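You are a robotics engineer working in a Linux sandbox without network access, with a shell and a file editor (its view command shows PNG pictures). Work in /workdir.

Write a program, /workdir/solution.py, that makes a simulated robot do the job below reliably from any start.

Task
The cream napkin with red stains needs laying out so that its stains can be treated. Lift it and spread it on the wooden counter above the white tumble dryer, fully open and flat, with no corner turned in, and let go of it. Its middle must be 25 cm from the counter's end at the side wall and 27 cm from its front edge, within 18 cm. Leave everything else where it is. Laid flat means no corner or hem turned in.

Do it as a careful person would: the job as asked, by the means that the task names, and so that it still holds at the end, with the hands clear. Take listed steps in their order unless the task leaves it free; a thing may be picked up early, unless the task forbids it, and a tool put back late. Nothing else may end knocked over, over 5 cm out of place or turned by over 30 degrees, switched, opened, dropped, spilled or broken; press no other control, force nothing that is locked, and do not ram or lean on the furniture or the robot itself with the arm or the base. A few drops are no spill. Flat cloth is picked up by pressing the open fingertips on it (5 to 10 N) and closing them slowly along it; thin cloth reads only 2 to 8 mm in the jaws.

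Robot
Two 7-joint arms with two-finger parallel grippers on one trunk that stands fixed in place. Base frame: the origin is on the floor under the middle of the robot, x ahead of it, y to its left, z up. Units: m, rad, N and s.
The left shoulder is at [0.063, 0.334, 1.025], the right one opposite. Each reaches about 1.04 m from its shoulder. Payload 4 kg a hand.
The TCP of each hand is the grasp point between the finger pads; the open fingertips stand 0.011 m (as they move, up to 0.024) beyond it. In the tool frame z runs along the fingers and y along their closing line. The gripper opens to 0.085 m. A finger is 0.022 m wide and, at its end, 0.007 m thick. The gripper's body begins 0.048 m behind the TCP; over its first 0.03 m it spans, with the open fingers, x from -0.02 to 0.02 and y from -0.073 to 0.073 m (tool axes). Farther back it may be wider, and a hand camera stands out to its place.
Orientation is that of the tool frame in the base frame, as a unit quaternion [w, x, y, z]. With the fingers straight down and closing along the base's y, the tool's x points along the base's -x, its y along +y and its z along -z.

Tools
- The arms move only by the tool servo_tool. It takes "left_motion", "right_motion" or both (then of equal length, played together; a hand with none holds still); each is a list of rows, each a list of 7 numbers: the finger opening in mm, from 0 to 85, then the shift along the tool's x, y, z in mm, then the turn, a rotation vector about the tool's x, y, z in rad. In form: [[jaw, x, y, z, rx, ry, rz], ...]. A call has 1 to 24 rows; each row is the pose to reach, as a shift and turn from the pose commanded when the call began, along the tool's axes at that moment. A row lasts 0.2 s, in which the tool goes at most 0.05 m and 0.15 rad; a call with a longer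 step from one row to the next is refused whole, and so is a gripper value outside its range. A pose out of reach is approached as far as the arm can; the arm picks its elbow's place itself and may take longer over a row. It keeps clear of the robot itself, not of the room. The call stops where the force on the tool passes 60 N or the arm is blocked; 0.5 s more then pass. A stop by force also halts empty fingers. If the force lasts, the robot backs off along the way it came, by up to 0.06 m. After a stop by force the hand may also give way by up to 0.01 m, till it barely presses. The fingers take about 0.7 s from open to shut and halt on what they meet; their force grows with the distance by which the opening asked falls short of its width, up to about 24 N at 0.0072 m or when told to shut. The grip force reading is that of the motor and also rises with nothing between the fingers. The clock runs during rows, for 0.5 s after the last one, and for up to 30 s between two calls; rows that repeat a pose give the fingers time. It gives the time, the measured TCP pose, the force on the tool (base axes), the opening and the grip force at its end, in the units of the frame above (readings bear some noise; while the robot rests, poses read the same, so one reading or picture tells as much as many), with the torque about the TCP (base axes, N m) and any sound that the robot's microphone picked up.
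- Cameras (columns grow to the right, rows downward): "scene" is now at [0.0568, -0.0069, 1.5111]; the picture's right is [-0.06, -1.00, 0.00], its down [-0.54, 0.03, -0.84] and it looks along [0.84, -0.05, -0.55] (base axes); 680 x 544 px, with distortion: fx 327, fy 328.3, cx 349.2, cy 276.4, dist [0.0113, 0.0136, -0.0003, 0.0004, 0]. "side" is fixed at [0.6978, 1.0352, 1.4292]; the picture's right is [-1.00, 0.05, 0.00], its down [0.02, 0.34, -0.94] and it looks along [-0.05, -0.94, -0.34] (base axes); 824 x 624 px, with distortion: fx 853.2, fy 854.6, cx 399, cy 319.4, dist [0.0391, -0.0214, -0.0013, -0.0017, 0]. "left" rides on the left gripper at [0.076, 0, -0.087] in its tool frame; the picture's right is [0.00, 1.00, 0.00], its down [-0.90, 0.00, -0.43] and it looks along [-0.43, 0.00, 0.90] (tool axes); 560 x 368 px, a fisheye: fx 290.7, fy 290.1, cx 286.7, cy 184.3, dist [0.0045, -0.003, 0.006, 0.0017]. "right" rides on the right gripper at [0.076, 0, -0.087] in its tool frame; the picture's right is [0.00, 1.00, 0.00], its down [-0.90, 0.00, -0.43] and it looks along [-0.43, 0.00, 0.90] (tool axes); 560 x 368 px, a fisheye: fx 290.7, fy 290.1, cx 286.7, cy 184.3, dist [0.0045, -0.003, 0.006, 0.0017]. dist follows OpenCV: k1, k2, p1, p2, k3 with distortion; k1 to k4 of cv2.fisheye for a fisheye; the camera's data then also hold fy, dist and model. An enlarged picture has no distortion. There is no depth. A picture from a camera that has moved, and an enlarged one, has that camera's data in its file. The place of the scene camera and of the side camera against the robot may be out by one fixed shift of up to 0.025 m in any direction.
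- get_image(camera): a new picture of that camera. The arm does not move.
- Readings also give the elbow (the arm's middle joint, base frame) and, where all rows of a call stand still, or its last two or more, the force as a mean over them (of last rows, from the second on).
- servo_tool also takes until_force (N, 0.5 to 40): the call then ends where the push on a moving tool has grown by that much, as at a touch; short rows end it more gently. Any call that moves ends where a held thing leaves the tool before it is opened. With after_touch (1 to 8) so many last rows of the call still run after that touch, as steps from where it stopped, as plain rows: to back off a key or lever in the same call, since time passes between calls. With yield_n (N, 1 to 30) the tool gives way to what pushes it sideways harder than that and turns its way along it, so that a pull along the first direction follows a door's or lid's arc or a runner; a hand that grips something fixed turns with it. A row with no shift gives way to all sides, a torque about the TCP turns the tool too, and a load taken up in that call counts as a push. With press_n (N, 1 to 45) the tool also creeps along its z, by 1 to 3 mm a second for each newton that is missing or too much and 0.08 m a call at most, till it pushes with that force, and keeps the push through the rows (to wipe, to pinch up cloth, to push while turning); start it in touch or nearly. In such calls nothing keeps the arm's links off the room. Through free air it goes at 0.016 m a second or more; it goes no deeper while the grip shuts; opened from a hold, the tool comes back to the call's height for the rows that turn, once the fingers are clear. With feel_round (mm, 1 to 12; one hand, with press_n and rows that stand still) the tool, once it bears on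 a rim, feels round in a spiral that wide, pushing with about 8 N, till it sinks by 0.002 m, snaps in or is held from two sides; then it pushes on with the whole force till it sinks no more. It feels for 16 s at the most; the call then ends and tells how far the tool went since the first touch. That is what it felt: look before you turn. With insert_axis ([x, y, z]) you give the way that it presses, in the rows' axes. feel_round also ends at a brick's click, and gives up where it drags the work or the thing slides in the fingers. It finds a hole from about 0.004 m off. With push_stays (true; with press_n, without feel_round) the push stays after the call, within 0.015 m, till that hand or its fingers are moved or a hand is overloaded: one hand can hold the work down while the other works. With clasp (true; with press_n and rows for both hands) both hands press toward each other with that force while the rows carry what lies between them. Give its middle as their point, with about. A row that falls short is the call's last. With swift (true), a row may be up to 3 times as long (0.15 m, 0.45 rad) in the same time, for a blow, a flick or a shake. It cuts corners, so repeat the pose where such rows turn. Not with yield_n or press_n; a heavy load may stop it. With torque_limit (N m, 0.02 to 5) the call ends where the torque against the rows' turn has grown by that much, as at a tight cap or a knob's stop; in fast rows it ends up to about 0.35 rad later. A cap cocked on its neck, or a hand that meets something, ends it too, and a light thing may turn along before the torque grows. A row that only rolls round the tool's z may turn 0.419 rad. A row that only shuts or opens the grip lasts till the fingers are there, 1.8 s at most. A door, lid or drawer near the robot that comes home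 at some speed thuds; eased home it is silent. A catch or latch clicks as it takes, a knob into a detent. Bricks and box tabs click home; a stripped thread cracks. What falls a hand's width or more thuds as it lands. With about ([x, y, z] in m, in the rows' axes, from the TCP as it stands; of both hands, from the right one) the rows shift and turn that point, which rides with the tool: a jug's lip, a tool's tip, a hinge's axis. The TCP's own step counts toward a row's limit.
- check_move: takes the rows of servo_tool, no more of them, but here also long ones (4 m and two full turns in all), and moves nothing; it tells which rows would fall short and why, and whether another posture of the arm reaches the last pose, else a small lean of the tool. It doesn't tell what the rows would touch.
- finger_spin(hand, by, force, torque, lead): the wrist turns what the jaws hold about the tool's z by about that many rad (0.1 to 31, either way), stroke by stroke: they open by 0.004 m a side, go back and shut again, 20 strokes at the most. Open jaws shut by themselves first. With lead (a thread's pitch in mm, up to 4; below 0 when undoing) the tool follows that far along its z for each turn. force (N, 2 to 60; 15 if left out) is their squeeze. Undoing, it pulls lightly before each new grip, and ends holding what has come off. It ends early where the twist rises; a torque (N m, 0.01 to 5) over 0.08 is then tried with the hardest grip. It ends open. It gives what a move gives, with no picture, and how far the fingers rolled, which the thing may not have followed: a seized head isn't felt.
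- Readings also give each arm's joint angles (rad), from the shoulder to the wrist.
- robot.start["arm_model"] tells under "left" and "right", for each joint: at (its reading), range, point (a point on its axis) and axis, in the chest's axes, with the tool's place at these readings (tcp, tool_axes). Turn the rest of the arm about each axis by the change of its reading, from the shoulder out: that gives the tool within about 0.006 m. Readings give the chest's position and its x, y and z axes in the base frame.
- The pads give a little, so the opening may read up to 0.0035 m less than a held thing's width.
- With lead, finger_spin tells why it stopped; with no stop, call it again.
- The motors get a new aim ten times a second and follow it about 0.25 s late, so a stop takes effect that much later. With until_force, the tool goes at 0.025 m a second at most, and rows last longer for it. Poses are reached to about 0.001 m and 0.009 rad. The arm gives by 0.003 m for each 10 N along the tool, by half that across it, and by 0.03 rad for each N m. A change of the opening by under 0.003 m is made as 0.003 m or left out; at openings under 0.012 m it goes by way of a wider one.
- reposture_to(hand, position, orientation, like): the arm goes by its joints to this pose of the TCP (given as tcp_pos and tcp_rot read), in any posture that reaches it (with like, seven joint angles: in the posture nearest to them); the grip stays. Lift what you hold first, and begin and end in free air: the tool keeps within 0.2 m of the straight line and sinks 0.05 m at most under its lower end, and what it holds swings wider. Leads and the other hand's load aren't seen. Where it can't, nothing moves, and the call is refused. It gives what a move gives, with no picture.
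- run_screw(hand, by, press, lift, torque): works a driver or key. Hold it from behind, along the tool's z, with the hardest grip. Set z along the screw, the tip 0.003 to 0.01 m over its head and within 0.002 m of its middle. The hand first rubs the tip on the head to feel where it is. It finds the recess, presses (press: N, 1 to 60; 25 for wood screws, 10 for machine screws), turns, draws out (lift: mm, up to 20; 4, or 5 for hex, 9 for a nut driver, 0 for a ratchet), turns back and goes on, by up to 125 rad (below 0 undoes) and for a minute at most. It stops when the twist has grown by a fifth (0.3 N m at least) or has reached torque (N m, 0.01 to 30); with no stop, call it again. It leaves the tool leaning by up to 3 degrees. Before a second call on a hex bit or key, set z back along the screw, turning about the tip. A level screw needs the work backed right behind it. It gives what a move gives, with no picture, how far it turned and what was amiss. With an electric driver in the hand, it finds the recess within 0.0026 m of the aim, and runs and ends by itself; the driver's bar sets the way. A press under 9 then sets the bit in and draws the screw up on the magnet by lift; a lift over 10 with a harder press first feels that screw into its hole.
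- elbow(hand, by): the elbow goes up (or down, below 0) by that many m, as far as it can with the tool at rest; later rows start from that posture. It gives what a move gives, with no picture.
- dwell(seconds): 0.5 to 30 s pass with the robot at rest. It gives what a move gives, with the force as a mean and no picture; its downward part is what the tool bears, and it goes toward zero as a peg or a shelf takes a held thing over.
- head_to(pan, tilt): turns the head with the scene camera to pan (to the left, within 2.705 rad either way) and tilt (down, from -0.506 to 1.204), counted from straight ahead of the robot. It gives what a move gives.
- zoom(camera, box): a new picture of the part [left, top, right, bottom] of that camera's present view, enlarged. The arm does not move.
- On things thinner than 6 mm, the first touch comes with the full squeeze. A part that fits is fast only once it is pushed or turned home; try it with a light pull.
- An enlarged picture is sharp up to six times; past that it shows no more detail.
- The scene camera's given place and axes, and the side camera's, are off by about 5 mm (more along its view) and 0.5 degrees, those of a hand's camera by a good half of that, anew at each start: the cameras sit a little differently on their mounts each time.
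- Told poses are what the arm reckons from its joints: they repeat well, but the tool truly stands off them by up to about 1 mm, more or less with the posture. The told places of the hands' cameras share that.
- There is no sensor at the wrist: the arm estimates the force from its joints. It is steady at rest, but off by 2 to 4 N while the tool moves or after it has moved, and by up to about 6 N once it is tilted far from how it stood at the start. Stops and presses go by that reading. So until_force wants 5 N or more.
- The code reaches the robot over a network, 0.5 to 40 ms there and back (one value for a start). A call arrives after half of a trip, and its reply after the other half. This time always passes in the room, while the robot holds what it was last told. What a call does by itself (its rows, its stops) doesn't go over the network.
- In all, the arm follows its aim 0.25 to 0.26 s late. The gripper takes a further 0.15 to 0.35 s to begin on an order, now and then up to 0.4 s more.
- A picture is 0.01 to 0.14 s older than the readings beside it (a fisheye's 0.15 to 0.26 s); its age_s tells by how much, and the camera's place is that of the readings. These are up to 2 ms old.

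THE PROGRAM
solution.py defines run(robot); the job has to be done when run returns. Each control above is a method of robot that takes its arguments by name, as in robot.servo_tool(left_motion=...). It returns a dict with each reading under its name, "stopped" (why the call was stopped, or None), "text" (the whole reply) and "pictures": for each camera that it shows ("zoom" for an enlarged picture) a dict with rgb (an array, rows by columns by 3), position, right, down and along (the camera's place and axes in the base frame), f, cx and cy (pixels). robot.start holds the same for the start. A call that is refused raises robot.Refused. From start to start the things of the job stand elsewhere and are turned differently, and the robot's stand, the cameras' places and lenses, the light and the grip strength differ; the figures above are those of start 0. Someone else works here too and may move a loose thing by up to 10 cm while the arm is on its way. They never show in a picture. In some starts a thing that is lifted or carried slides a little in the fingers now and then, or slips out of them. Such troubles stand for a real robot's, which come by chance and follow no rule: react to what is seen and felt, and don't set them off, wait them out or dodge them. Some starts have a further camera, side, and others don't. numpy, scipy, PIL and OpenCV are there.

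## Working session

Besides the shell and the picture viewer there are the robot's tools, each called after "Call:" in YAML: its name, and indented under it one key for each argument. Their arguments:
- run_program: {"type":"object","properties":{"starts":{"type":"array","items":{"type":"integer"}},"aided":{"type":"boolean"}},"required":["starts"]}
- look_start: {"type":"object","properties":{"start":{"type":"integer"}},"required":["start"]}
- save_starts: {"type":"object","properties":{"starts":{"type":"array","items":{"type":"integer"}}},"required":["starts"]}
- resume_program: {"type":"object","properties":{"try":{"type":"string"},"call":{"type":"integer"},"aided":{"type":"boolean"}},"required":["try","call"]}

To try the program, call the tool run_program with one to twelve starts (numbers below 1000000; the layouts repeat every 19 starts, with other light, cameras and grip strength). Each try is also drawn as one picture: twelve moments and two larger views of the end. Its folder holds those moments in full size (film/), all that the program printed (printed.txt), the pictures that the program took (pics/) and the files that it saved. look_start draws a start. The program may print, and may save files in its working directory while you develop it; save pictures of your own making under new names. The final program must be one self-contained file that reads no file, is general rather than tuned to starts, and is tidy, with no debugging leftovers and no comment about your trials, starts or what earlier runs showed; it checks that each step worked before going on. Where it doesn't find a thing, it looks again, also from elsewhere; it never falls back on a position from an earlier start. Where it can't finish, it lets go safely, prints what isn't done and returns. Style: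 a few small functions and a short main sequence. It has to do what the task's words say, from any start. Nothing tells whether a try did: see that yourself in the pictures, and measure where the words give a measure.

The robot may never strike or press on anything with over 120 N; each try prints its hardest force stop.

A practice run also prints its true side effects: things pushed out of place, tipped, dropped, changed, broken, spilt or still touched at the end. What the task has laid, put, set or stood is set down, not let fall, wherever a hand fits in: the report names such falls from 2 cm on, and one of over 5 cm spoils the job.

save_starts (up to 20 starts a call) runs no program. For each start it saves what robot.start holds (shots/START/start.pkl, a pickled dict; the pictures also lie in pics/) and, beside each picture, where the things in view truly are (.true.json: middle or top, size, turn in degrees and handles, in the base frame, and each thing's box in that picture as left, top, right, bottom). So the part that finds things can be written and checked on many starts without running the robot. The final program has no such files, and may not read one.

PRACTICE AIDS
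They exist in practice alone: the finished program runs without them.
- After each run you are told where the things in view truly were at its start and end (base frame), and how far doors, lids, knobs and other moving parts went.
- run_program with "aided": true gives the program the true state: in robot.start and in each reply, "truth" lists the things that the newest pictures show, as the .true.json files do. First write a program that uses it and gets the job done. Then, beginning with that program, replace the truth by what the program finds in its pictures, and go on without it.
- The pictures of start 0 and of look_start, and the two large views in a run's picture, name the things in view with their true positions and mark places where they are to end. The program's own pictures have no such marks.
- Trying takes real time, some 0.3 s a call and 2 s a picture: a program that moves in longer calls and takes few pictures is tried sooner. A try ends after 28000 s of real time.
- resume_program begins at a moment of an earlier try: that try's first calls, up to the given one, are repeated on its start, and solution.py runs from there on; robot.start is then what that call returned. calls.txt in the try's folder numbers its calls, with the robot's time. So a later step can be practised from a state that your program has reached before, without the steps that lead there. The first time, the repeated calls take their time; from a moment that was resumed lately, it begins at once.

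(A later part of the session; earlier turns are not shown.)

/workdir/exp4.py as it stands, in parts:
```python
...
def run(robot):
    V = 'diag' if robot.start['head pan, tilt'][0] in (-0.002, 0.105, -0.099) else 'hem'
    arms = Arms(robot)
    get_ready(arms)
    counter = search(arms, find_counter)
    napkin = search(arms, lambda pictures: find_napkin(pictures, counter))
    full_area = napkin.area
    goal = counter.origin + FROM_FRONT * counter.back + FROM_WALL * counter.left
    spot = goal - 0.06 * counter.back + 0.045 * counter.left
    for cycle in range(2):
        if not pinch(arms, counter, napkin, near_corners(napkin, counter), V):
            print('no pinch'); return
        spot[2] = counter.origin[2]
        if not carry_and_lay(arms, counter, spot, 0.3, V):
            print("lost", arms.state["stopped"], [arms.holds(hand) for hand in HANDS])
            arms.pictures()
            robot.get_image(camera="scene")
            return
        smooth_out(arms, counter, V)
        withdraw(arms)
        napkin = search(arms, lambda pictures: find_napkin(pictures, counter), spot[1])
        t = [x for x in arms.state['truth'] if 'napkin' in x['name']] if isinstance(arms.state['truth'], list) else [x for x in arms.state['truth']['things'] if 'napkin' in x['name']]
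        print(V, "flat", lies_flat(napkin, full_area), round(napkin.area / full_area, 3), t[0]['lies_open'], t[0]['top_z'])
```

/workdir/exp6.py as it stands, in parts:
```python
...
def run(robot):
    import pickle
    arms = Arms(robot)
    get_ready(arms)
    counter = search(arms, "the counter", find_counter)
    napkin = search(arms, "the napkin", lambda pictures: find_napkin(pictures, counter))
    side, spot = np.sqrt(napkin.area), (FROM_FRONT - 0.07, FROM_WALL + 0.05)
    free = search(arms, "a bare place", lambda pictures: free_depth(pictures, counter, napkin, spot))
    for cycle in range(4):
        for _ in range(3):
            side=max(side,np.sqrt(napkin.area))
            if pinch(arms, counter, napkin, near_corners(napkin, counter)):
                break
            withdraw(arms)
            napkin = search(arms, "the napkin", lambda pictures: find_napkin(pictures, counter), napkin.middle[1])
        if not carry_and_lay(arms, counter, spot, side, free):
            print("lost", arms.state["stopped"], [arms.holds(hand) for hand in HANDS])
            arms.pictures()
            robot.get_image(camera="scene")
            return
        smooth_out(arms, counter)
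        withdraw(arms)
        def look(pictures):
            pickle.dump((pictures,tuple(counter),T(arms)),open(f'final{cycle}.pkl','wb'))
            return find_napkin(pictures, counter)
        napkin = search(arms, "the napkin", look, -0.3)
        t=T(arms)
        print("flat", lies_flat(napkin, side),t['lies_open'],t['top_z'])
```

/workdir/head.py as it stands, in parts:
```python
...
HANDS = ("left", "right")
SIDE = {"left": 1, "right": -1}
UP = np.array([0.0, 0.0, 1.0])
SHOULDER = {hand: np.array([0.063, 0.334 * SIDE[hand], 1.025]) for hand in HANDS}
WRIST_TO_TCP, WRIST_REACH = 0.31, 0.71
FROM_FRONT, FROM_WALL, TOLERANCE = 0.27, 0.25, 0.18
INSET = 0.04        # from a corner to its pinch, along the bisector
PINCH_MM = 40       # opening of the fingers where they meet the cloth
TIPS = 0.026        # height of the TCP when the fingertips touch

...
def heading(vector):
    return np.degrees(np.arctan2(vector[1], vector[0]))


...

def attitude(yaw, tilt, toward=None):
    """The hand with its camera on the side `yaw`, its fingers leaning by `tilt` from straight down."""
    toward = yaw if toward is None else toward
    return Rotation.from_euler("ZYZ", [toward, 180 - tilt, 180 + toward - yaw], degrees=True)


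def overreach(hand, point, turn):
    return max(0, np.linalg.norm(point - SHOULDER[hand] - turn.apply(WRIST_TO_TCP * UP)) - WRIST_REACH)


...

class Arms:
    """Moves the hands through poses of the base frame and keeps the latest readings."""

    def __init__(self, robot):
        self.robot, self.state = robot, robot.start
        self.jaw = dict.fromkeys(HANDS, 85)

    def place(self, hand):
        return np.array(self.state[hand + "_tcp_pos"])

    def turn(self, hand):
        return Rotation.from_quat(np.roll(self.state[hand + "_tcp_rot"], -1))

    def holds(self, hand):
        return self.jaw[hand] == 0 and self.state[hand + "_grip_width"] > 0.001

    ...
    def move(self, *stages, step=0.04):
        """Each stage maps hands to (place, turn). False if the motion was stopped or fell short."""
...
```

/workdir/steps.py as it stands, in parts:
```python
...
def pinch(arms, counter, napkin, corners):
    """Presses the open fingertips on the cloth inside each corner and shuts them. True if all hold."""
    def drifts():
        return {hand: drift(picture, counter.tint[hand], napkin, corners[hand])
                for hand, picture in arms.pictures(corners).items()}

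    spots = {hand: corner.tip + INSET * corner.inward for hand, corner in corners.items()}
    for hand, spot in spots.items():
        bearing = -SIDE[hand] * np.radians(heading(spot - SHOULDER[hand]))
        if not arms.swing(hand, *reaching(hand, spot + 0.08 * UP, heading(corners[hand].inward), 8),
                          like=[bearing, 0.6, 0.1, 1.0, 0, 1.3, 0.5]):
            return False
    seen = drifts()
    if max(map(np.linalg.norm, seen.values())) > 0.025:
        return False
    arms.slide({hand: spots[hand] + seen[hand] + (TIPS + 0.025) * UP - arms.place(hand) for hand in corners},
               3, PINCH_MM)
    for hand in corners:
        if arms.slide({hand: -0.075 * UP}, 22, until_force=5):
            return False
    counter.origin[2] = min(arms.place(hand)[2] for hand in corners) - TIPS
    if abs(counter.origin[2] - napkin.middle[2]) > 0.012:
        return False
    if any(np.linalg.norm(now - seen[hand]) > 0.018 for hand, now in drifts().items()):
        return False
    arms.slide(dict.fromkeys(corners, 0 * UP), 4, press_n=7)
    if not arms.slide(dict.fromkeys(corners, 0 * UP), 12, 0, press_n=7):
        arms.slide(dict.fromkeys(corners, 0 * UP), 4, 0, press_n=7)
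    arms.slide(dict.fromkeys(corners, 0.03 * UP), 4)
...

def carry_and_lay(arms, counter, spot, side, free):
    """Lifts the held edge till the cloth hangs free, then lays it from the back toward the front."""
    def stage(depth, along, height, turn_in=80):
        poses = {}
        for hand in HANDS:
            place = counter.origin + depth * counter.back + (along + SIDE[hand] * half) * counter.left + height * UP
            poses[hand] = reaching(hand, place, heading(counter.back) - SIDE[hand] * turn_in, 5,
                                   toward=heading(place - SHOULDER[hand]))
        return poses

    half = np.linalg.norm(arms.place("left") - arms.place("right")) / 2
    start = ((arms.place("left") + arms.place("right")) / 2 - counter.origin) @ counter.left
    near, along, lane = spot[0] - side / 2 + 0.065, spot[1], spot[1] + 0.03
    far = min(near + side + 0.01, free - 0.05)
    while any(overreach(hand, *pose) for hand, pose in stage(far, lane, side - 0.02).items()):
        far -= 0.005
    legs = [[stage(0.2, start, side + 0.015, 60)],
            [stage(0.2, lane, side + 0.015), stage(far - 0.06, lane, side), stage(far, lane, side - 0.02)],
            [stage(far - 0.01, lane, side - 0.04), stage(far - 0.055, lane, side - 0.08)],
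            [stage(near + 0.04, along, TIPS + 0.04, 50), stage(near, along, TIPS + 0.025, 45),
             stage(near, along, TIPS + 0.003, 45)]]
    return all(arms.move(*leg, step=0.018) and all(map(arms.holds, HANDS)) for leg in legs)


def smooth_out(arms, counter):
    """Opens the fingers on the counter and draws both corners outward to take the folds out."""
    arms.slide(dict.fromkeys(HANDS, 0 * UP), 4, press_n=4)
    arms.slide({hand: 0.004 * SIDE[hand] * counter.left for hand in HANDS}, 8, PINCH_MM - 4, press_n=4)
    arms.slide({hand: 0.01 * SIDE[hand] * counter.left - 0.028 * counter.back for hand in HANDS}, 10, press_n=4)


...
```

View /workdir/view/a.png

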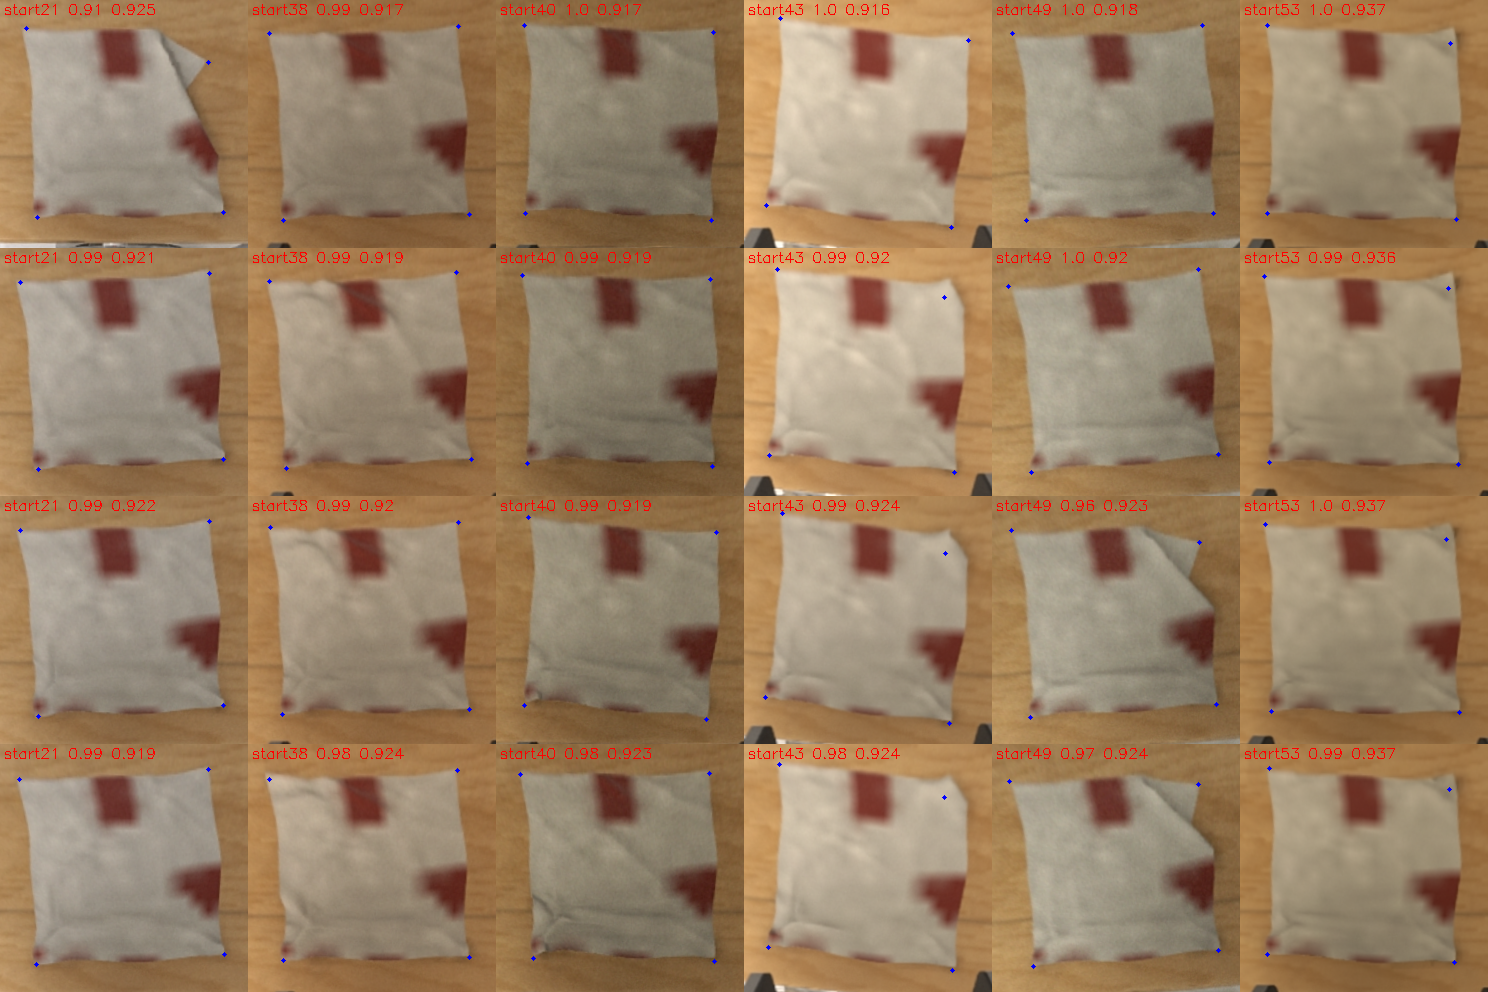

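```bash
cd /workdir; python3 - <<'E'
h=open('head.py').read()
a=h.index('def overreach'); b=h.index('class Arms')
h=h[:a]+'''def overreach(hand, place, turn):
    return max(0, np.linalg.norm(place - turn.apply(WRIST_TO_TCP * UP) - SHOULDER[hand]) - WRIST_REACH)


def reaching(hand, point, yaw):
    """The most upright pose in reach that has the fingertips at the point."""
    turns = (attitude(yaw, tilt, heading(point - SHOULDER[hand])) for tilt in range(5, 76))
    return min(((point - turn.apply(TIPS * UP), turn) for turn in turns), key=lambda pose: overreach(hand, *pose))


'''+h[b:]
h=h.replace('''    def holds(self''','''    def tips(self, hand):
        return self.place(hand) + self.turn(hand).apply(TIPS * UP)

    def holds(self''').replace("INSET = 0.04 ","INSET = 0.044").replace("# height of the TCP when the fingertips touch","# from the TCP to the fingertips")
open('head.py','w').write(h)
s=open('steps.py').read()
a=s.index('def carry_and_lay'); b=s.index('def smooth_out')
s=s[:a]+'''def carry_and_lay(arms, counter, spot, side, free):
    """Lifts the held edge till the cloth hangs free, then lays it from the back toward the front."""
    def stage(depth, along, height, yaws=(-55, 15)):
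        middle = counter.origin + depth * counter.back + along * counter.left + height * UP
        return {hand: reaching(hand, middle + SIDE[hand] * half * counter.left, heading(counter.back) + yaw)
                for hand, yaw in zip(HANDS, yaws)}

    half = np.linalg.norm(arms.tips("left") - arms.tips("right")) / 2
    start = ((arms.tips("left") + arms.tips("right")) / 2 - counter.origin) @ counter.left
    near, along = spot[0] - side / 2 + 0.065, spot[1]
    far = min(near + side + 0.03, free - 0.04)
    while any(overreach(hand, *pose) for hand, pose in stage(far, along, side - 0.04).items()):
        far -= 0.005
    legs = [[stage(0.2, start, side - 0.01, (-45, 45))],
            [stage(0.2, along, side - 0.01), stage(far - 0.06, along, side - 0.02), stage(far, along, side - 0.04)],
            [stage(far - 0.005, along, side - 0.055), stage(far - 0.1, along, side - 0.1),
             stage(near + 0.02, along, 0.04, (-45, 30)), stage(near, along, 0.025, (-45, 35)),
             stage(near, along, 0.003, (-45, 35))]]
    return all(arms.move(*leg, step=0.02) and all(map(arms.holds, HANDS)) for leg in legs)


'''+s[b:]
s=s.replace("reaching(hand, spot + 0.08 * UP, heading(corners[hand].inward), 8)","reaching(hand, spot + 0.055 * UP, heading(corners[hand].inward))")
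s=s.replace("(TIPS + 0.025) * UP - arms.place(hand)","0.025 * UP - arms.tips(hand)").replace("min(arms.place(hand)[2] for hand in corners) - TIPS","min(arms.tips(hand)[2] for hand in corners)")
open('steps.py','w').write(s)
e=open('exp6.py').read().replace("for cycle in range(4)","for cycle in range(2)")
open('exp6.py','w').write(e)
E
cat head.py steps.py exp6.py dev.py > solution.py; python3 -c "import solution"
```

```text
(no output)
```

Call:
run_program:
  starts: [21,53,59,68,57,62,72,67]
  aided: true

```text
start 21: the program ran to its end; ended at 126 s after 66 calls; force stops 0; side effects: none; picture: runs/011_start21/film.png
truly, at the start (base frame, m): stained napkin middle [0.749, 0.239, 0.91], its own corners [[0.885, 0.414, 0.911], [0.585, 0.376, 0.911], [0.617, 0.074, 0.911], [0.918, 0.112, 0.911]], 100% lying open; folding space top [0.797, -0.33, 0.91], turned -90.0 degrees; tumble dryer program dial middle [0.543, -0.234, 0.776], turned to -0.0 degrees (shut 0.0, open 315.0); tumble dryer water tank middle [0.626, -0.051, 0.768], slid to 0.0 (shut 0.0, open 0.2)
truly, at the end (base frame, m): stained napkin middle [0.731, 0.209, 0.914], its own corners [[0.859, 0.389, 0.911], [0.568, 0.306, 0.911], [0.621, 0.057, 0.911], [0.871, 0.087, 0.911]], 84% lying open; folding space top [0.797, -0.33, 0.91], turned -90.0 degrees; iron heat dial middle [0.922, 0.604, 0.989], turned to 0.0 degrees (shut 0.0, open 270.0); laundry liquid cap middle [1.058, -0.129, 1.139], turned -90.0 degrees; iron middle [0.922, 0.619, 0.986], turned -90.0 degrees; laundry liquid bottle middle [1.058, -0.129, 1.028], turned -90.0 degrees; iron cord middle [1.049, 0.396, 0.946]; iron plug middle [1.13, 0.358, 1.083], turned -90.0 degrees; iron socket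 switch middle [1.138, 0.325, 1.107], turned to 20.0 degrees (shut 0.0, open 20.0)
truly, parts that move: tumble dryer program dial turns from 0 (shut) to 315 (open) degrees: -0 at the start, -0 to -0 on the way, -0 at the end; tumble dryer water tank slides from 0 (shut) to 200 (open) mm: 0 at the start, 0 to 0 on the way, 0 at the end; iron heat dial turns from 0 (shut) to 270 (open) degrees: 0 at the start, 0 to 0 on the way, 0 at the end; laundry cupboard right door turns from 0 (shut) to 100 (open) degrees: 0 at the start, 0 to 0 on the way, 0 at the end; iron socket switch turns from 0 (shut) to 20 (open) degrees: 20 at the start, 20 to 20 on the way, 20 at the end
lost None [False, False]

start 53: the program ran to its end; ended at 113 s after 66 calls; force stops 0; side effects: none; picture: runs/011_start53/film.png
truly, at the start (base frame, m): stained napkin middle [0.735, 0.233, 0.91], its own corners [[0.872, 0.408, 0.911], [0.572, 0.372, 0.911], [0.602, 0.069, 0.911], [0.903, 0.105, 0.911]], 100% lying open; folding space top [0.778, -0.336, 0.91], turned -91.0 degrees; tumble dryer program dial middle [0.525, -0.238, 0.776], turned to -0.0 degrees (shut 0.0, open 315.0); tumble dryer water tank middle [0.61, -0.056, 0.768], slid to 0.0 (shut 0.0, open 0.2)
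truly, at the end (base frame, m): stained napkin middle [0.665, 0.175, 0.913], its own corners [[0.829, 0.33, 0.911], [0.535, 0.262, 0.911], [0.494, 0.068, 0.912], [0.776, 0.031, 0.911]], 74% lying open; folding space top [0.778, -0.336, 0.91], turned -91.0 degrees; iron heat dial middle [0.911, 0.597, 0.989], turned to 0.0 degrees (shut 0.0, open 270.0); laundry liquid cap middle [1.083, 0.03, 1.139], turned -91.0 degrees; iron middle [0.911, 0.612, 0.986], turned -91.0 degrees; iron cord middle [1.037, 0.388, 0.946]; iron plug middle [1.117, 0.349, 1.083], turned -91.0 degrees; laundry liquid bottle middle [1.083, 0.03, 1.028], turned -91.0 degrees; iron socket switch middle [1.124, 0.316, 1.107], turned to 20.0 degrees (shut 0.0, open 20.0)
truly, parts that move: tumble dryer program dial turns from 0 (shut) to 315 (open) degrees: -0 at the start, -0 to -0 on the way, -0 at the end; tumble dryer water tank slides from 0 (shut) to 200 (open) mm: 0 at the start, 0 to 0 on the way, 0 at the end; iron heat dial turns from 0 (shut) to 270 (open) degrees: 0 at the start, 0 to 0 on the way, 0 at the end; laundry cupboard right door turns from 0 (shut) to 100 (open) degrees: 0 at the start, 0 to 0 on the way, 0 at the end; iron socket switch turns from 0 (shut) to 20 (open) degrees: 20 at the start, 20 to 20 on the way, 20 at the end
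lost None [False, False]

start 59: the program ran to its end; ended at 115 s after 66 calls; force stops 0; side effects: none; picture: runs/011_start59/film.png
truly, at the start (base frame, m): stained napkin middle [0.749, 0.239, 0.91], its own corners [[0.885, 0.414, 0.911], [0.585, 0.376, 0.911], [0.617, 0.074, 0.911], [0.918, 0.112, 0.911]], 100% lying open; folding space top [0.797, -0.33, 0.91], turned -90.0 degrees; utility light switch middle [0.195, -0.565, 1.15], turned to 20.0 degrees (shut 0.0, open 20.0); tumble dryer program dial middle [0.543, -0.234, 0.776], turned to -0.0 degrees (shut 0.0, open 315.0)
truly, at the end (base frame, m): stained napkin middle [0.696, 0.194, 0.913], its own corners [[0.864, 0.343, 0.911], [0.563, 0.305, 0.911], [0.523, 0.096, 0.91], [0.811, 0.044, 0.911]], 81% lying open; folding space top [0.797, -0.33, 0.91], turned -90.0 degrees; iron heat dial middle [0.922, 0.604, 0.989], turned to 0.0 degrees (shut 0.0, open 270.0); laundry liquid cap middle [1.058, -0.129, 1.139], turned -90.0 degrees; iron middle [0.922, 0.619, 0.986], turned -90.0 degrees; laundry liquid bottle middle [1.058, -0.129, 1.028], turned -90.0 degrees; iron cord middle [1.049, 0.396, 0.946]; iron plug middle [1.13, 0.358, 1.083], turned -90.0 degrees; iron socket switch middle [1.138, 0.325, 1.107], turned to 20.0 degrees (shut 0.0, open 20.0)
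truly, parts that move: utility light switch turns from 0 (shut) to 20 (open) degrees: 20 at the start, 20 to 20 on the way, 20 at the end; tumble dryer program dial turns from 0 (shut) to 315 (open) degrees: -0 at the start, -0 to -0 on the way, -0 at the end; iron heat dial turns from 0 (shut) to 270 (open) degrees: 0 at the start, 0 to 0 on the way, 0 at the end; tumble dryer water tank slides from 0 (shut) to 200 (open) mm: 0 at the start, 0 to 0 on the way, 0 at the end; laundry cupboard right door turns from 0 (shut) to 100 (open) degrees: 0 at the start, 0 to 0 on the way, 0 at the end; iron socket switch turns from 0 (shut) to 20 (open) degrees: 20 at the start, 20 to 20 on the way, 20 at the end
lost None [False, False]

start 68: the program ran to its end; ended at 109 s after 66 calls; force stops 0; side effects: none; picture: runs/011_start68/film.png
truly, at the start (base frame, m): stained napkin middle [0.701, 0.356, 0.91], its own corners [[0.82, 0.544, 0.911], [0.525, 0.477, 0.911], [0.586, 0.179, 0.911], [0.881, 0.246, 0.911]], 100% lying open; folding space top [0.803, -0.206, 0.91], turned -85.0 degrees; utility light switch middle [0.227, -0.497, 1.15], turned to 20.0 degrees (shut 0.0, open 20.0)
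truly, at the end (base frame, m): stained napkin middle [0.707, 0.333, 0.912], its own corners [[0.814, 0.528, 0.911], [0.53, 0.421, 0.911], [0.599, 0.157, 0.914], [0.883, 0.232, 0.911]], 95% lying open; folding space top [0.803, -0.206, 0.91], turned -85.0 degrees; laundry liquid cap middle [1.043, 0.026, 1.139], turned -85.0 degrees; iron heat dial middle [0.838, 0.736, 0.989], turned to 0.0 degrees (shut 0.0, open 270.0); laundry liquid bottle middle [1.043, 0.026, 1.028], turned -85.0 degrees; iron plug middle [1.069, 0.511, 1.083], turned -85.0 degrees; iron socket switch middle [1.08, 0.479, 1.107], turned to 20.0 degrees (shut 0.0, open 20.0); iron middle [0.837, 0.751, 0.986], turned -85.0 degrees; iron cord middle [0.985, 0.541, 0.946]
truly, parts that move: utility light switch turns from 0 (shut) to 20 (open) degrees: 20 at the start, 20 to 20 on the way, 20 at the end; iron heat dial turns from 0 (shut) to 270 (open) degrees: 0 at the start, 0 to 0 on the way, 0 at the end; tumble dryer water tank slides from 0 (shut) to 200 (open) mm: 0 at the start, 0 to 0 on the way, 0 at the end; tumble dryer program dial turns from 0 (shut) to 315 (open) degrees: -0 at the start, -0 to -0 on the way, -0 at the end; laundry cupboard right door turns from 0 (shut) to 100 (open) degrees: 0 at the start, 0 to 0 on the way, 0 at the end; iron socket switch turns from 0 (shut) to 20 (open) degrees: 20 at the start, 20 to 20 on the way, 20 at the end
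lost None [False, False]

start 57: the program ran to its end; ended at 111 s after 61 calls; force stops 0; side effects: none; picture: runs/011_start57/film.png
truly, at the start (base frame, m): stained napkin middle [0.722, 0.229, 0.91], its own corners [[0.858, 0.404, 0.911], [0.558, 0.365, 0.911], [0.59, 0.063, 0.911], [0.891, 0.102, 0.911]], 100% lying open; folding space top [0.771, -0.341, 0.91], turned -90.0 degrees; tumble dryer water tank middle [0.6, -0.062, 0.768], slid to 0.0 (shut 0.0, open 0.2)
truly, at the end (base frame, m): stained napkin middle [0.687, 0.19, 0.915], its own corners [[0.842, 0.351, 0.911], [0.543, 0.3, 0.911], [0.522, 0.097, 0.918], [0.813, 0.048, 0.911]], 83% lying open; folding space top [0.771, -0.341, 0.91], turned -90.0 degrees; laundry liquid cap middle [1.032, -0.037, 1.139], turned -90.0 degrees; iron heat dial middle [0.894, 0.594, 0.989], turned to 0.0 degrees (shut 0.0, open 270.0); iron middle [0.894, 0.609, 0.986], turned -90.0 degrees; laundry liquid bottle middle [1.032, -0.037, 1.028], turned -90.0 degrees; iron cord middle [1.022, 0.387, 0.946]; iron plug middle [1.103, 0.348, 1.083], turned -90.0 degrees; iron socket switch middle [1.11, 0.315, 1.107], turned to 20.0 degrees (shut 0.0, open 20.0)
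truly, parts that move: tumble dryer water tank slides from 0 (shut) to 200 (open) mm: 0 at the start, 0 to 0 on the way, 0 at the end; iron heat dial turns from 0 (shut) to 270 (open) degrees: 0 at the start, 0 to 0 on the way, 0 at the end; tumble dryer program dial turns from 0 (shut) to 315 (open) degrees: -0 at the start, -0 to -0 on the way, -0 at the end; laundry cupboard right door turns from 0 (shut) to 100 (open) degrees: 0 at the start, 0 to 0 on the way, 0 at the end; iron socket switch turns from 0 (shut) to 20 (open) degrees: 20 at the start, 20 to 20 on the way, 20 at the end
lost None [False, False]

start 62: the program ran to its end; ended at 117 s after 66 calls; force stops 0; side effects: none; picture: runs/011_start62/film.png
truly, at the start (base frame, m): stained napkin middle [0.758, 0.213, 0.91], its own corners [[0.911, 0.374, 0.911], [0.609, 0.366, 0.911], [0.61, 0.062, 0.911], [0.913, 0.07, 0.911]], 100% lying open; folding space top [0.747, -0.358, 0.91], turned -96.0 degrees
truly, at the end (base frame, m): stained napkin middle [0.711, 0.157, 0.915], its own corners [[0.873, 0.31, 0.911], [0.572, 0.27, 0.911], [0.565, 0.048, 0.918], [0.808, 0.013, 0.911]], 77% lying open; folding space top [0.747, -0.358, 0.91], turned -96.0 degrees; laundry liquid cap middle [1.053, 0.052, 1.139], turned -96.0 degrees; iron heat dial middle [0.967, 0.559, 0.989], turned to 0.0 degrees (shut 0.0, open 270.0); iron middle [0.968, 0.573, 0.986], turned -96.0 degrees; laundry liquid bottle middle [1.053, 0.052, 1.028], turned -96.0 degrees; iron cord middle [1.073, 0.339, 0.946]; iron plug middle [1.149, 0.293, 1.083], turned -96.0 degrees; iron socket switch middle [1.153, 0.259, 1.107], turned to 20.0 degrees (shut 0.0, open 20.0)
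truly, parts that move: iron heat dial turns from 0 (shut) to 270 (open) degrees: 0 at the start, 0 to 0 on the way, 0 at the end; tumble dryer water tank slides from 0 (shut) to 200 (open) mm: 0 at the start, 0 to 0 on the way, 0 at the end; tumble dryer program dial turns from 0 (shut) to 315 (open) degrees: -0 at the start, -0 to -0 on the way, -0 at the end; laundry cupboard right door turns from 0 (shut) to 100 (open) degrees: 0 at the start, 0 to 0 on the way, 0 at the end; iron socket switch turns from 0 (shut) to 20 (open) degrees: 20 at the start, 20 to 20 on the way, 20 at the end
lost None [False, False]

start 72: the program ran to its end; ended at 119 s after 66 calls; force stops 0; side effects: none; picture: runs/011_start72/film.png
truly, at the start (base frame, m): stained napkin middle [0.735, 0.233, 0.91], its own corners [[0.872, 0.408, 0.911], [0.572, 0.372, 0.911], [0.602, 0.069, 0.911], [0.903, 0.105, 0.911]], 100% lying open; folding space top [0.778, -0.336, 0.91], turned -91.0 degrees; tumble dryer water tank middle [0.61, -0.056, 0.768], slid to 0.0 (shut 0.0, open 0.2)
truly, at the end (base frame, m): stained napkin middle [0.697, 0.201, 0.913], its own corners [[0.861, 0.355, 0.911], [0.561, 0.313, 0.911], [0.531, 0.085, 0.915], [0.821, 0.053, 0.911]], 83% lying open; folding space top [0.778, -0.336, 0.91], turned -91.0 degrees; iron heat dial middle [0.911, 0.597, 0.989], turned to 0.0 degrees (shut 0.0, open 270.0); laundry liquid cap middle [1.083, 0.03, 1.139], turned -91.0 degrees; iron middle [0.911, 0.612, 0.986], turned -91.0 degrees; iron cord middle [1.037, 0.388, 0.946]; iron plug middle [1.117, 0.349, 1.083], turned -91.0 degrees; iron socket switch middle [1.124, 0.316, 1.107], turned to 20.0 degrees (shut 0.0, open 20.0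); laundry liquid bottle middle [1.083, 0.03, 1.028], turned -91.0 degrees
truly, parts that move: tumble dryer water tank slides from 0 (shut) to 200 (open) mm: 0 at the start, 0 to 0 on the way, 0 at the end; iron heat dial turns from 0 (shut) to 270 (open) degrees: 0 at the start, 0 to 0 on the way, 0 at the end; tumble dryer program dial turns from 0 (shut) to 315 (open) degrees: -0 at the start, -0 to -0 on the way, -0 at the end; laundry cupboard right door turns from 0 (shut) to 100 (open) degrees: 0 at the start, 0 to 0 on the way, 0 at the end; iron socket switch turns from 0 (shut) to 20 (open) degrees: 20 at the start, 20 to 20 on the way, 20 at the end
lost None [False, False]

start 67: the program ran to its end; ended at 121 s after 66 calls; force stops 0; side effects: none; picture: runs/011_start67/film.png
truly, at the start (base frame, m): stained napkin middle [0.752, 0.231, 0.91], its own corners [[0.896, 0.399, 0.911], [0.595, 0.376, 0.911], [0.612, 0.072, 0.911], [0.914, 0.095, 0.911]], 100% lying open; folding space top [0.772, -0.34, 0.91], turned -93.0 degrees; utility light switch middle [0.159, -0.545, 1.15], turned to 20.0 degrees (shut 0.0, open 20.0); tumble dryer program dial middle [0.523, -0.232, 0.776], turned to -0.0 degrees (shut 0.0, open 315.0); tumble dryer power button middle [0.522, -0.387, 0.76], slid to -0.0 (shut 0.0, open 0.002)
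truly, at the end (base frame, m): stained napkin middle [0.673, 0.166, 0.916], its own corners [[0.839, 0.308, 0.911], [0.567, 0.279, 0.911], [0.509, 0.067, 0.906], [0.764, 0.016, 0.911]], 70% lying open; folding space top [0.772, -0.34, 0.91], turned -93.0 degrees; iron heat dial middle [0.942, 0.587, 0.989], turned to 0.0 degrees (shut 0.0, open 270.0); laundry liquid cap middle [1.059, 0.151, 1.139], turned -93.0 degrees; iron middle [0.943, 0.602, 0.986], turned -93.0 degrees; iron cord middle [1.06, 0.373, 0.946]; iron plug middle [1.138, 0.331, 1.083], turned -93.0 degrees; iron socket switch middle [1.144, 0.297, 1.107], turned to 20.0 degrees (shut 0.0, open 20.0)
truly, parts that move: utility light switch turns from 0 (shut) to 20 (open) degrees: 20 at the start, 20 to 20 on the way, 20 at the end; tumble dryer program dial turns from 0 (shut) to 315 (open) degrees: -0 at the start, -0 to -0 on the way, -0 at the end; tumble dryer power button slides from 0 (shut) to 2 (open) mm: -0 at the start, -0 to -0 on the way, -0 at the end; iron heat dial turns from 0 (shut) to 270 (open) degrees: 0 at the start, 0 to 0 on the way, 0 at the end; tumble dryer water tank slides from 0 (shut) to 200 (open) mm: 0 at the start, 0 to 0 on the way, 0 at the end; laundry cupboard right door turns from 0 (shut) to 100 (open) degrees: 0 at the start, 0 to 0 on the way, 0 at the end; iron socket switch turns from 0 (shut) to 20 (open) degrees: 20 at the start, 20 to 20 on the way, 20 at the end
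lost None [False, False]
```

```bash
cd /workdir; grep -A3 -E "^#(12|13|16|18|21|22|23|24) " runs/011_start21/log.txt | cut -c1-175; grep -A3 -E "^#(16|21|22|23) " runs/009_start21/log.txt | cut -c1-175
```

```text
#12 [27.2] swing<pinch<g reposture_to {'hand': 'left'} stop=None
     l 0.627 0.346 1.001 F 0.3 0.0 2.6 w 0.0853 el 0.29 0.34 1.38 q -0.0 0.6 0.0 1.2 -0.0 1.3 0.7
     r 0.460 -0.200 1.250 F -0.2 -1.1 0.1 w 0.0853 el 0.00 -0.39 1.44 q 0.7 -0.2 0.1 1.6 0.5 1.1 -0.7
     T [0.749, 0.239, 0.91] top 0.912 open 1.0 [[0.885, 0.414, 0.911], [0.585, 0.376, 0.911], [0.617, 0.074, 0.911], [0.918, 0.112, 0.911]]
#13 [30.9] swing<pinch<g reposture_to {'hand': 'right'} stop=None
     l 0.627 0.346 1.001 F 0.6 0.3 2.0 w 0.0853 el 0.29 0.34 1.37 q -0.0 0.6 0.0 1.2 -0.0 1.3 0.7
     r 0.645 0.112 0.999 F -1.6 -1.7 -0.5 w 0.0853 el 0.32 -0.11 1.27 q 0.7 0.9 0.3 0.6 -0.3 1.4 0.4
     T [0.749, 0.239, 0.91] top 0.912 open 1.0 [[0.885, 0.414, 0.911], [0.585, 0.376, 0.911], [0.617, 0.074, 0.911], [0.918, 0.112, 0.911]]
--
#16 [32.6] slide<pinch<g servo_tool {} stop=None
     l 0.629 0.343 0.971 F -0.1 1.2 2.1 w 0.0403 el 0.30 0.34 1.37 q -0.0 0.6 0.0 1.3 -0.0 1.2 0.7
     r 0.640 0.111 0.971 F -1.2 -0.5 -0.9 w 0.0403 el 0.31 -0.10 1.28 q 0.8 0.9 0.3 0.7 -0.3 1.3 0.4
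     T [0.749, 0.239, 0.91] top 0.912 open 1.0 [[0.885, 0.414, 0.911], [0.585, 0.376, 0.911], [0.617, 0.074, 0.911], [0.918, 0.112, 0.911]]
--
#18 [38.7] slide<pinch<g servo_tool {'until_force': 5} stop=stopped in row 12 (right hand): the force on the tool changed by as much as was asked; the commanded pose now lies 
     r 0.641 0.111 0.937 F -0.5 -0.1 0.6 w 0.0403 el 0.31 -0.10 1.27 q 0.8 0.9 0.3 0.8 -0.3 1.2 0.4
     T [0.749, 0.239, 0.91] top 0.912 open 1.0 [[0.885, 0.414, 0.911], [0.585, 0.376, 0.911], [0.617, 0.074, 0.911], [0.917, 0.112, 0.911]]
#19 [0.0] pictures<drifts<pinch<g get_image {'camera': 'left'} stop=None
--
#21 [40.0] slide<pinch<g servo_tool {'press_n': 7} stop=None
     l 0.629 0.344 0.935 F -0.2 0.1 6.3 w 0.0409 el 0.31 0.34 1.36 q -0.0 0.6 0.0 1.3 -0.0 1.1 0.7
     r 0.641 0.112 0.937 F -1.1 -0.9 5.9 w 0.0403 el 0.31 -0.10 1.27 q 0.8 0.9 0.3 0.8 -0.3 1.2 0.4
     T [0.749, 0.239, 0.91] top 0.912 open 1.0 [[0.885, 0.414, 0.911], [0.585, 0.376, 0.911], [0.617, 0.074, 0.911], [0.917, 0.112, 0.911]]
#22 [45.9] slide<pinch<g servo_tool {'press_n': 7} stop=None
     l 0.630 0.342 0.935 F 0.8 -1.6 7.0 w 0.0 el 0.31 0.34 1.36 q -0.0 0.6 0.0 1.3 -0.0 1.1 0.7
     r 0.641 0.116 0.937 F -1.6 0.4 7.4 w 0.0015 el 0.31 -0.10 1.27 q 0.8 0.9 0.3 0.8 -0.3 1.2 0.4
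     T [0.755, 0.241, 0.911] top 0.918 open 0.99 [[0.893, 0.415, 0.911], [0.594, 0.37, 0.911], [0.622, 0.08, 0.913], [0.921, 0.112, 0.911]]
#23 [47.4] slide<pinch<g servo_tool {} stop=None
     l 0.630 0.344 0.962 F 0.0 1.6 -0.1 w 0.0 el 0.30 0.34 1.37 q -0.0 0.6 0.0 1.3 -0.0 1.2 0.7
     r 0.643 0.113 0.959 F -0.2 -1.2 0.1 w 0.0015 el 0.31 -0.10 1.27 q 0.7 0.9 0.3 0.7 -0.3 1.3 0.4
     T [0.754, 0.236, 0.912] top 0.939 open 0.98 [[0.886, 0.414, 0.911], [0.588, 0.358, 0.911], [0.622, 0.077, 0.928], [0.921, 0.112, 0.911]]
--
#24 [48.7] slide<withdraw servo_tool {} stop=None
     l 0.630 0.343 1.022 F 1.2 0.9 -1.2 w 0.0 el 0.29 0.34 1.38 q -0.0 0.6 0.0 1.1 0.0 1.3 0.7
     r 0.643 0.113 1.018 F -0.1 -0.9 -1.6 w 0.0015 el 0.32 -0.11 1.27 q 0.7 0.9 0.3 0.5 -0.3 1.5 0.3
     T [0.742, 0.223, 0.922] top 1.0 open 0.88 [[0.871, 0.402, 0.911], [0.576, 0.329, 0.911], [0.618, 0.079, 0.987], [0.894, 0.098, 0.911]]
#16 [32.8] slide<pinch<g servo_tool {} stop=None
     l 0.629 0.347 0.970 F 0.6 1.0 2.1 w 0.0403 el 0.29 0.36 1.37 q -0.1 0.6 -0.1 1.3 -0.1 1.2 0.7
     r 0.651 0.110 0.972 F -0.7 -0.4 -0.6 w 0.0403 el 0.33 -0.12 1.27 q 0.7 0.9 0.2 0.6 -0.3 1.3 0.4
     T [0.749, 0.239, 0.91] top 0.912 open 1.0 [[0.885, 0.414, 0.911], [0.585, 0.376, 0.911], [0.617, 0.074, 0.911], [0.918, 0.112, 0.911]]
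--
#21 [40.5] slide<pinch<g servo_tool {'press_n': 7} stop=None
     l 0.630 0.347 0.934 F -0.6 0.6 6.7 w 0.0409 el 0.31 0.37 1.36 q -0.1 0.6 -0.1 1.3 -0.1 1.1 0.8
     r 0.651 0.111 0.935 F -2.1 -0.6 5.6 w 0.0403 el 0.33 -0.12 1.27 q 0.7 1.0 0.2 0.7 -0.3 1.2 0.4
     T [0.749, 0.239, 0.911] top 0.912 open 1.0 [[0.885, 0.414, 0.911], [0.585, 0.376, 0.911], [0.618, 0.074, 0.911], [0.918, 0.112, 0.911]]
#22 [51.2] slide<pinch<g servo_tool {'press_n': 7} stop=None
     l 0.631 0.345 0.936 F 1.3 -1.2 7.5 w 0.0015 el 0.30 0.37 1.37 q -0.1 0.6 -0.1 1.3 -0.1 1.1 0.8
     r 0.652 0.115 0.937 F -0.6 1.3 7.4 w 0.0015 el 0.33 -0.12 1.26 q 0.7 1.0 0.2 0.7 -0.3 1.2 0.4
     T [0.743, 0.241, 0.913] top 0.936 open 0.89 [[0.87, 0.416, 0.911], [0.585, 0.361, 0.912], [0.621, 0.08, 0.926], [0.904, 0.114, 0.911]]
#23 [52.5] slide<pinch<g servo_tool {} stop=None
     l 0.631 0.345 0.962 F 2.9 -2.4 -1.1 w 0.0015 el 0.30 0.37 1.37 q -0.1 0.6 -0.1 1.3 -0.1 1.1 0.8
     r 0.652 0.113 0.958 F -0.3 2.3 0.7 w 0.0015 el 0.33 -0.12 1.26 q 0.7 1.0 0.2 0.7 -0.3 1.3 0.4
     T [0.742, 0.24, 0.92] top 0.949 open 0.87 [[0.866, 0.416, 0.911], [0.589, 0.362, 0.921], [0.62, 0.08, 0.946], [0.902, 0.114, 0.911]]
```

```bash
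cd /workdir; python3 - <<'E'
h=open('head.py').read()
a=h.index('def attitude'); b=h.index('def overreach')
h=h[:a]+'''def attitude(yaw, tilt):
    """The hand with its closing line level, its camera toward `yaw` and its fingers leaning that way by `tilt`."""
    return Rotation.from_euler("ZYZ", [yaw, 180 - tilt, 180], degrees=True)


'''+h[b:]
h=h.replace("attitude(yaw, tilt, heading(point - SHOULDER[hand])) for tilt in range(5, 76)","attitude(yaw, tilt) for tilt in range(8, 76)")
open('head.py','w').write(h)
s=open('steps.py').read().replace("yaws=(-55, 15)","yaws=(-42, 15)")
open('steps.py','w').write(s)
E
cat head.py steps.py exp6.py dev.py > solution.py; python3 -c "import solution"
```

```text
(no output)
```

Call:
run_program:
  starts: [21,53,68,62]
  aided: true

```text
start 21: the program ran to its end; ended at 132 s after 58 calls; force stops 0; side effects: none; picture: runs/012_start21/film.png
truly, at the start (base frame, m): stained napkin middle [0.749, 0.239, 0.91], its own corners [[0.885, 0.414, 0.911], [0.585, 0.376, 0.911], [0.617, 0.074, 0.911], [0.918, 0.112, 0.911]], 100% lying open; folding space top [0.797, -0.33, 0.91], turned -90.0 degrees; tumble dryer program dial middle [0.543, -0.234, 0.776], turned to -0.0 degrees (shut 0.0, open 315.0); tumble dryer water tank middle [0.626, -0.051, 0.768], slid to 0.0 (shut 0.0, open 0.2)
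truly, at the end (base frame, m): stained napkin middle [0.722, -0.256, 0.911], its own corners [[0.876, -0.096, 0.911], [0.575, -0.113, 0.911], [0.576, -0.406, 0.917], [0.875, -0.4, 0.912]], 99% lying open; folding space top [0.797, -0.33, 0.91], turned -90.0 degrees
truly, parts that move: tumble dryer program dial turns from 0 (shut) to 315 (open) degrees: -0 at the start, -0 to -0 on the way, -0 at the end; tumble dryer water tank slides from 0 (shut) to 200 (open) mm: 0 at the start, 0 to 0 on the way, 0 at the end; iron heat dial turns from 0 (shut) to 270 (open) degrees: 0 at the start, 0 to 0 on the way, 0 at the end; laundry cupboard right door turns from 0 (shut) to 100 (open) degrees: 0 at the start, 0 to 0 on the way, 0 at the end; tumble dryer power button slides from 0 (shut) to 2 (open) mm: -0 at the start, -0 to -0 on the way, -0 at the end
flat True 0.99 0.916
flat True 0.99 0.918

start 53: the program ran to its end; ended at 140 s after 59 calls; force stops 0; side effects: none; picture: runs/012_start53/film.png
truly, at the start (base frame, m): stained napkin middle [0.735, 0.233, 0.91], its own corners [[0.872, 0.408, 0.911], [0.572, 0.372, 0.911], [0.602, 0.069, 0.911], [0.903, 0.105, 0.911]], 100% lying open; folding space top [0.778, -0.336, 0.91], turned -91.0 degrees; tumble dryer program dial middle [0.525, -0.238, 0.776], turned to -0.0 degrees (shut 0.0, open 315.0); tumble dryer water tank middle [0.61, -0.056, 0.768], slid to 0.0 (shut 0.0, open 0.2)
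truly, at the end (base frame, m): stained napkin middle [0.708, -0.27, 0.911], its own corners [[0.864, -0.112, 0.911], [0.564, -0.122, 0.913], [0.559, -0.415, 0.918], [0.858, -0.416, 0.911]], 100% lying open; folding space top [0.778, -0.336, 0.91], turned -91.0 degrees
truly, parts that move: tumble dryer program dial turns from 0 (shut) to 315 (open) degrees: -0 at the start, -0 to -0 on the way, -0 at the end; tumble dryer water tank slides from 0 (shut) to 200 (open) mm: 0 at the start, 0 to 0 on the way, 0 at the end; iron heat dial turns from 0 (shut) to 270 (open) degrees: 0 at the start, 0 to 0 on the way, 0 at the end; laundry cupboard right door turns from 0 (shut) to 100 (open) degrees: 0 at the start, 0 to 0 on the way, 0 at the end; tumble dryer power button slides from 0 (shut) to 2 (open) mm: -0 at the start, -0 to -0 on the way, -0 at the end; tumble dryer start button slides from 0 (shut) to 2 (open) mm: -0 at the start, -0 to -0 on the way, -0 at the end
flat True 1.0 0.915
flat True 1.0 0.918

start 68: the program ran to its end; ended at 112 s after 51 calls; force stops 0; side effects: stained napkin is still touched; picture: runs/012_start68/film.png
truly, at the start (base frame, m): stained napkin middle [0.701, 0.356, 0.91], its own corners [[0.82, 0.544, 0.911], [0.525, 0.477, 0.911], [0.586, 0.179, 0.911], [0.881, 0.246, 0.911]], 100% lying open; folding space top [0.803, -0.206, 0.91], turned -85.0 degrees; utility light switch middle [0.227, -0.497, 1.15], turned to 20.0 degrees (shut 0.0, open 20.0)
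truly, at the end (base frame, m): stained napkin middle [0.741, -0.153, 1.106], its own corners [[0.736, -0.001, 0.957], [0.685, -0.025, 1.172], [0.705, -0.29, 1.178], [0.733, -0.283, 0.966]], 11% lying open; folding space top [0.803, -0.206, 0.91], turned -85.0 degrees; laundry liquid cap middle [1.043, 0.026, 1.139], turned -85.0 degrees; laundry liquid bottle middle [1.043, 0.026, 1.028], turned -85.0 degrees
truly, parts that move: utility light switch turns from 0 (shut) to 20 (open) degrees: 20 at the start, 20 to 20 on the way, 20 at the end; iron heat dial turns from 0 (shut) to 270 (open) degrees: 0 at the start, 0 to 0 on the way, 0 at the end; tumble dryer water tank slides from 0 (shut) to 200 (open) mm: 0 at the start, 0 to 0 on the way, 0 at the end; tumble dryer program dial turns from 0 (shut) to 315 (open) degrees: -0 at the start, -0 to -0 on the way, -0 at the end; laundry cupboard right door turns from 0 (shut) to 100 (open) degrees: 0 at the start, 0 to 0 on the way, 0 at the end
flat True 1.0 0.918
lost stopped in row 15 (right hand): the arm was blocked; the commanded pose is now the measured one [True, True]

start 62: the program ran to its end; ended at 130 s after 59 calls; force stops 0; side effects: none; picture: runs/012_start62/film.png
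truly, at the start (base frame, m): stained napkin middle [0.758, 0.213, 0.91], its own corners [[0.911, 0.374, 0.911], [0.609, 0.366, 0.911], [0.61, 0.062, 0.911], [0.913, 0.07, 0.911]], 100% lying open; folding space top [0.747, -0.358, 0.91], turned -96.0 degrees
truly, at the end (base frame, m): stained napkin middle [0.681, -0.285, 0.911], its own corners [[0.855, -0.147, 0.911], [0.555, -0.117, 0.911], [0.516, -0.413, 0.913], [0.813, -0.448, 0.911]], 100% lying open; folding space top [0.747, -0.358, 0.91], turned -96.0 degrees
truly, parts that move: iron heat dial turns from 0 (shut) to 270 (open) degrees: 0 at the start, 0 to 0 on the way, 0 at the end; tumble dryer water tank slides from 0 (shut) to 200 (open) mm: 0 at the start, 0 to 0 on the way, 0 at the end; tumble dryer program dial turns from 0 (shut) to 315 (open) degrees: -0 at the start, -0 to -0 on the way, -0 at the end; laundry cupboard right door turns from 0 (shut) to 100 (open) degrees: 0 at the start, 0 to 0 on the way, 0 at the end
flat True 1.0 0.917
flat True 1.0 0.917
```

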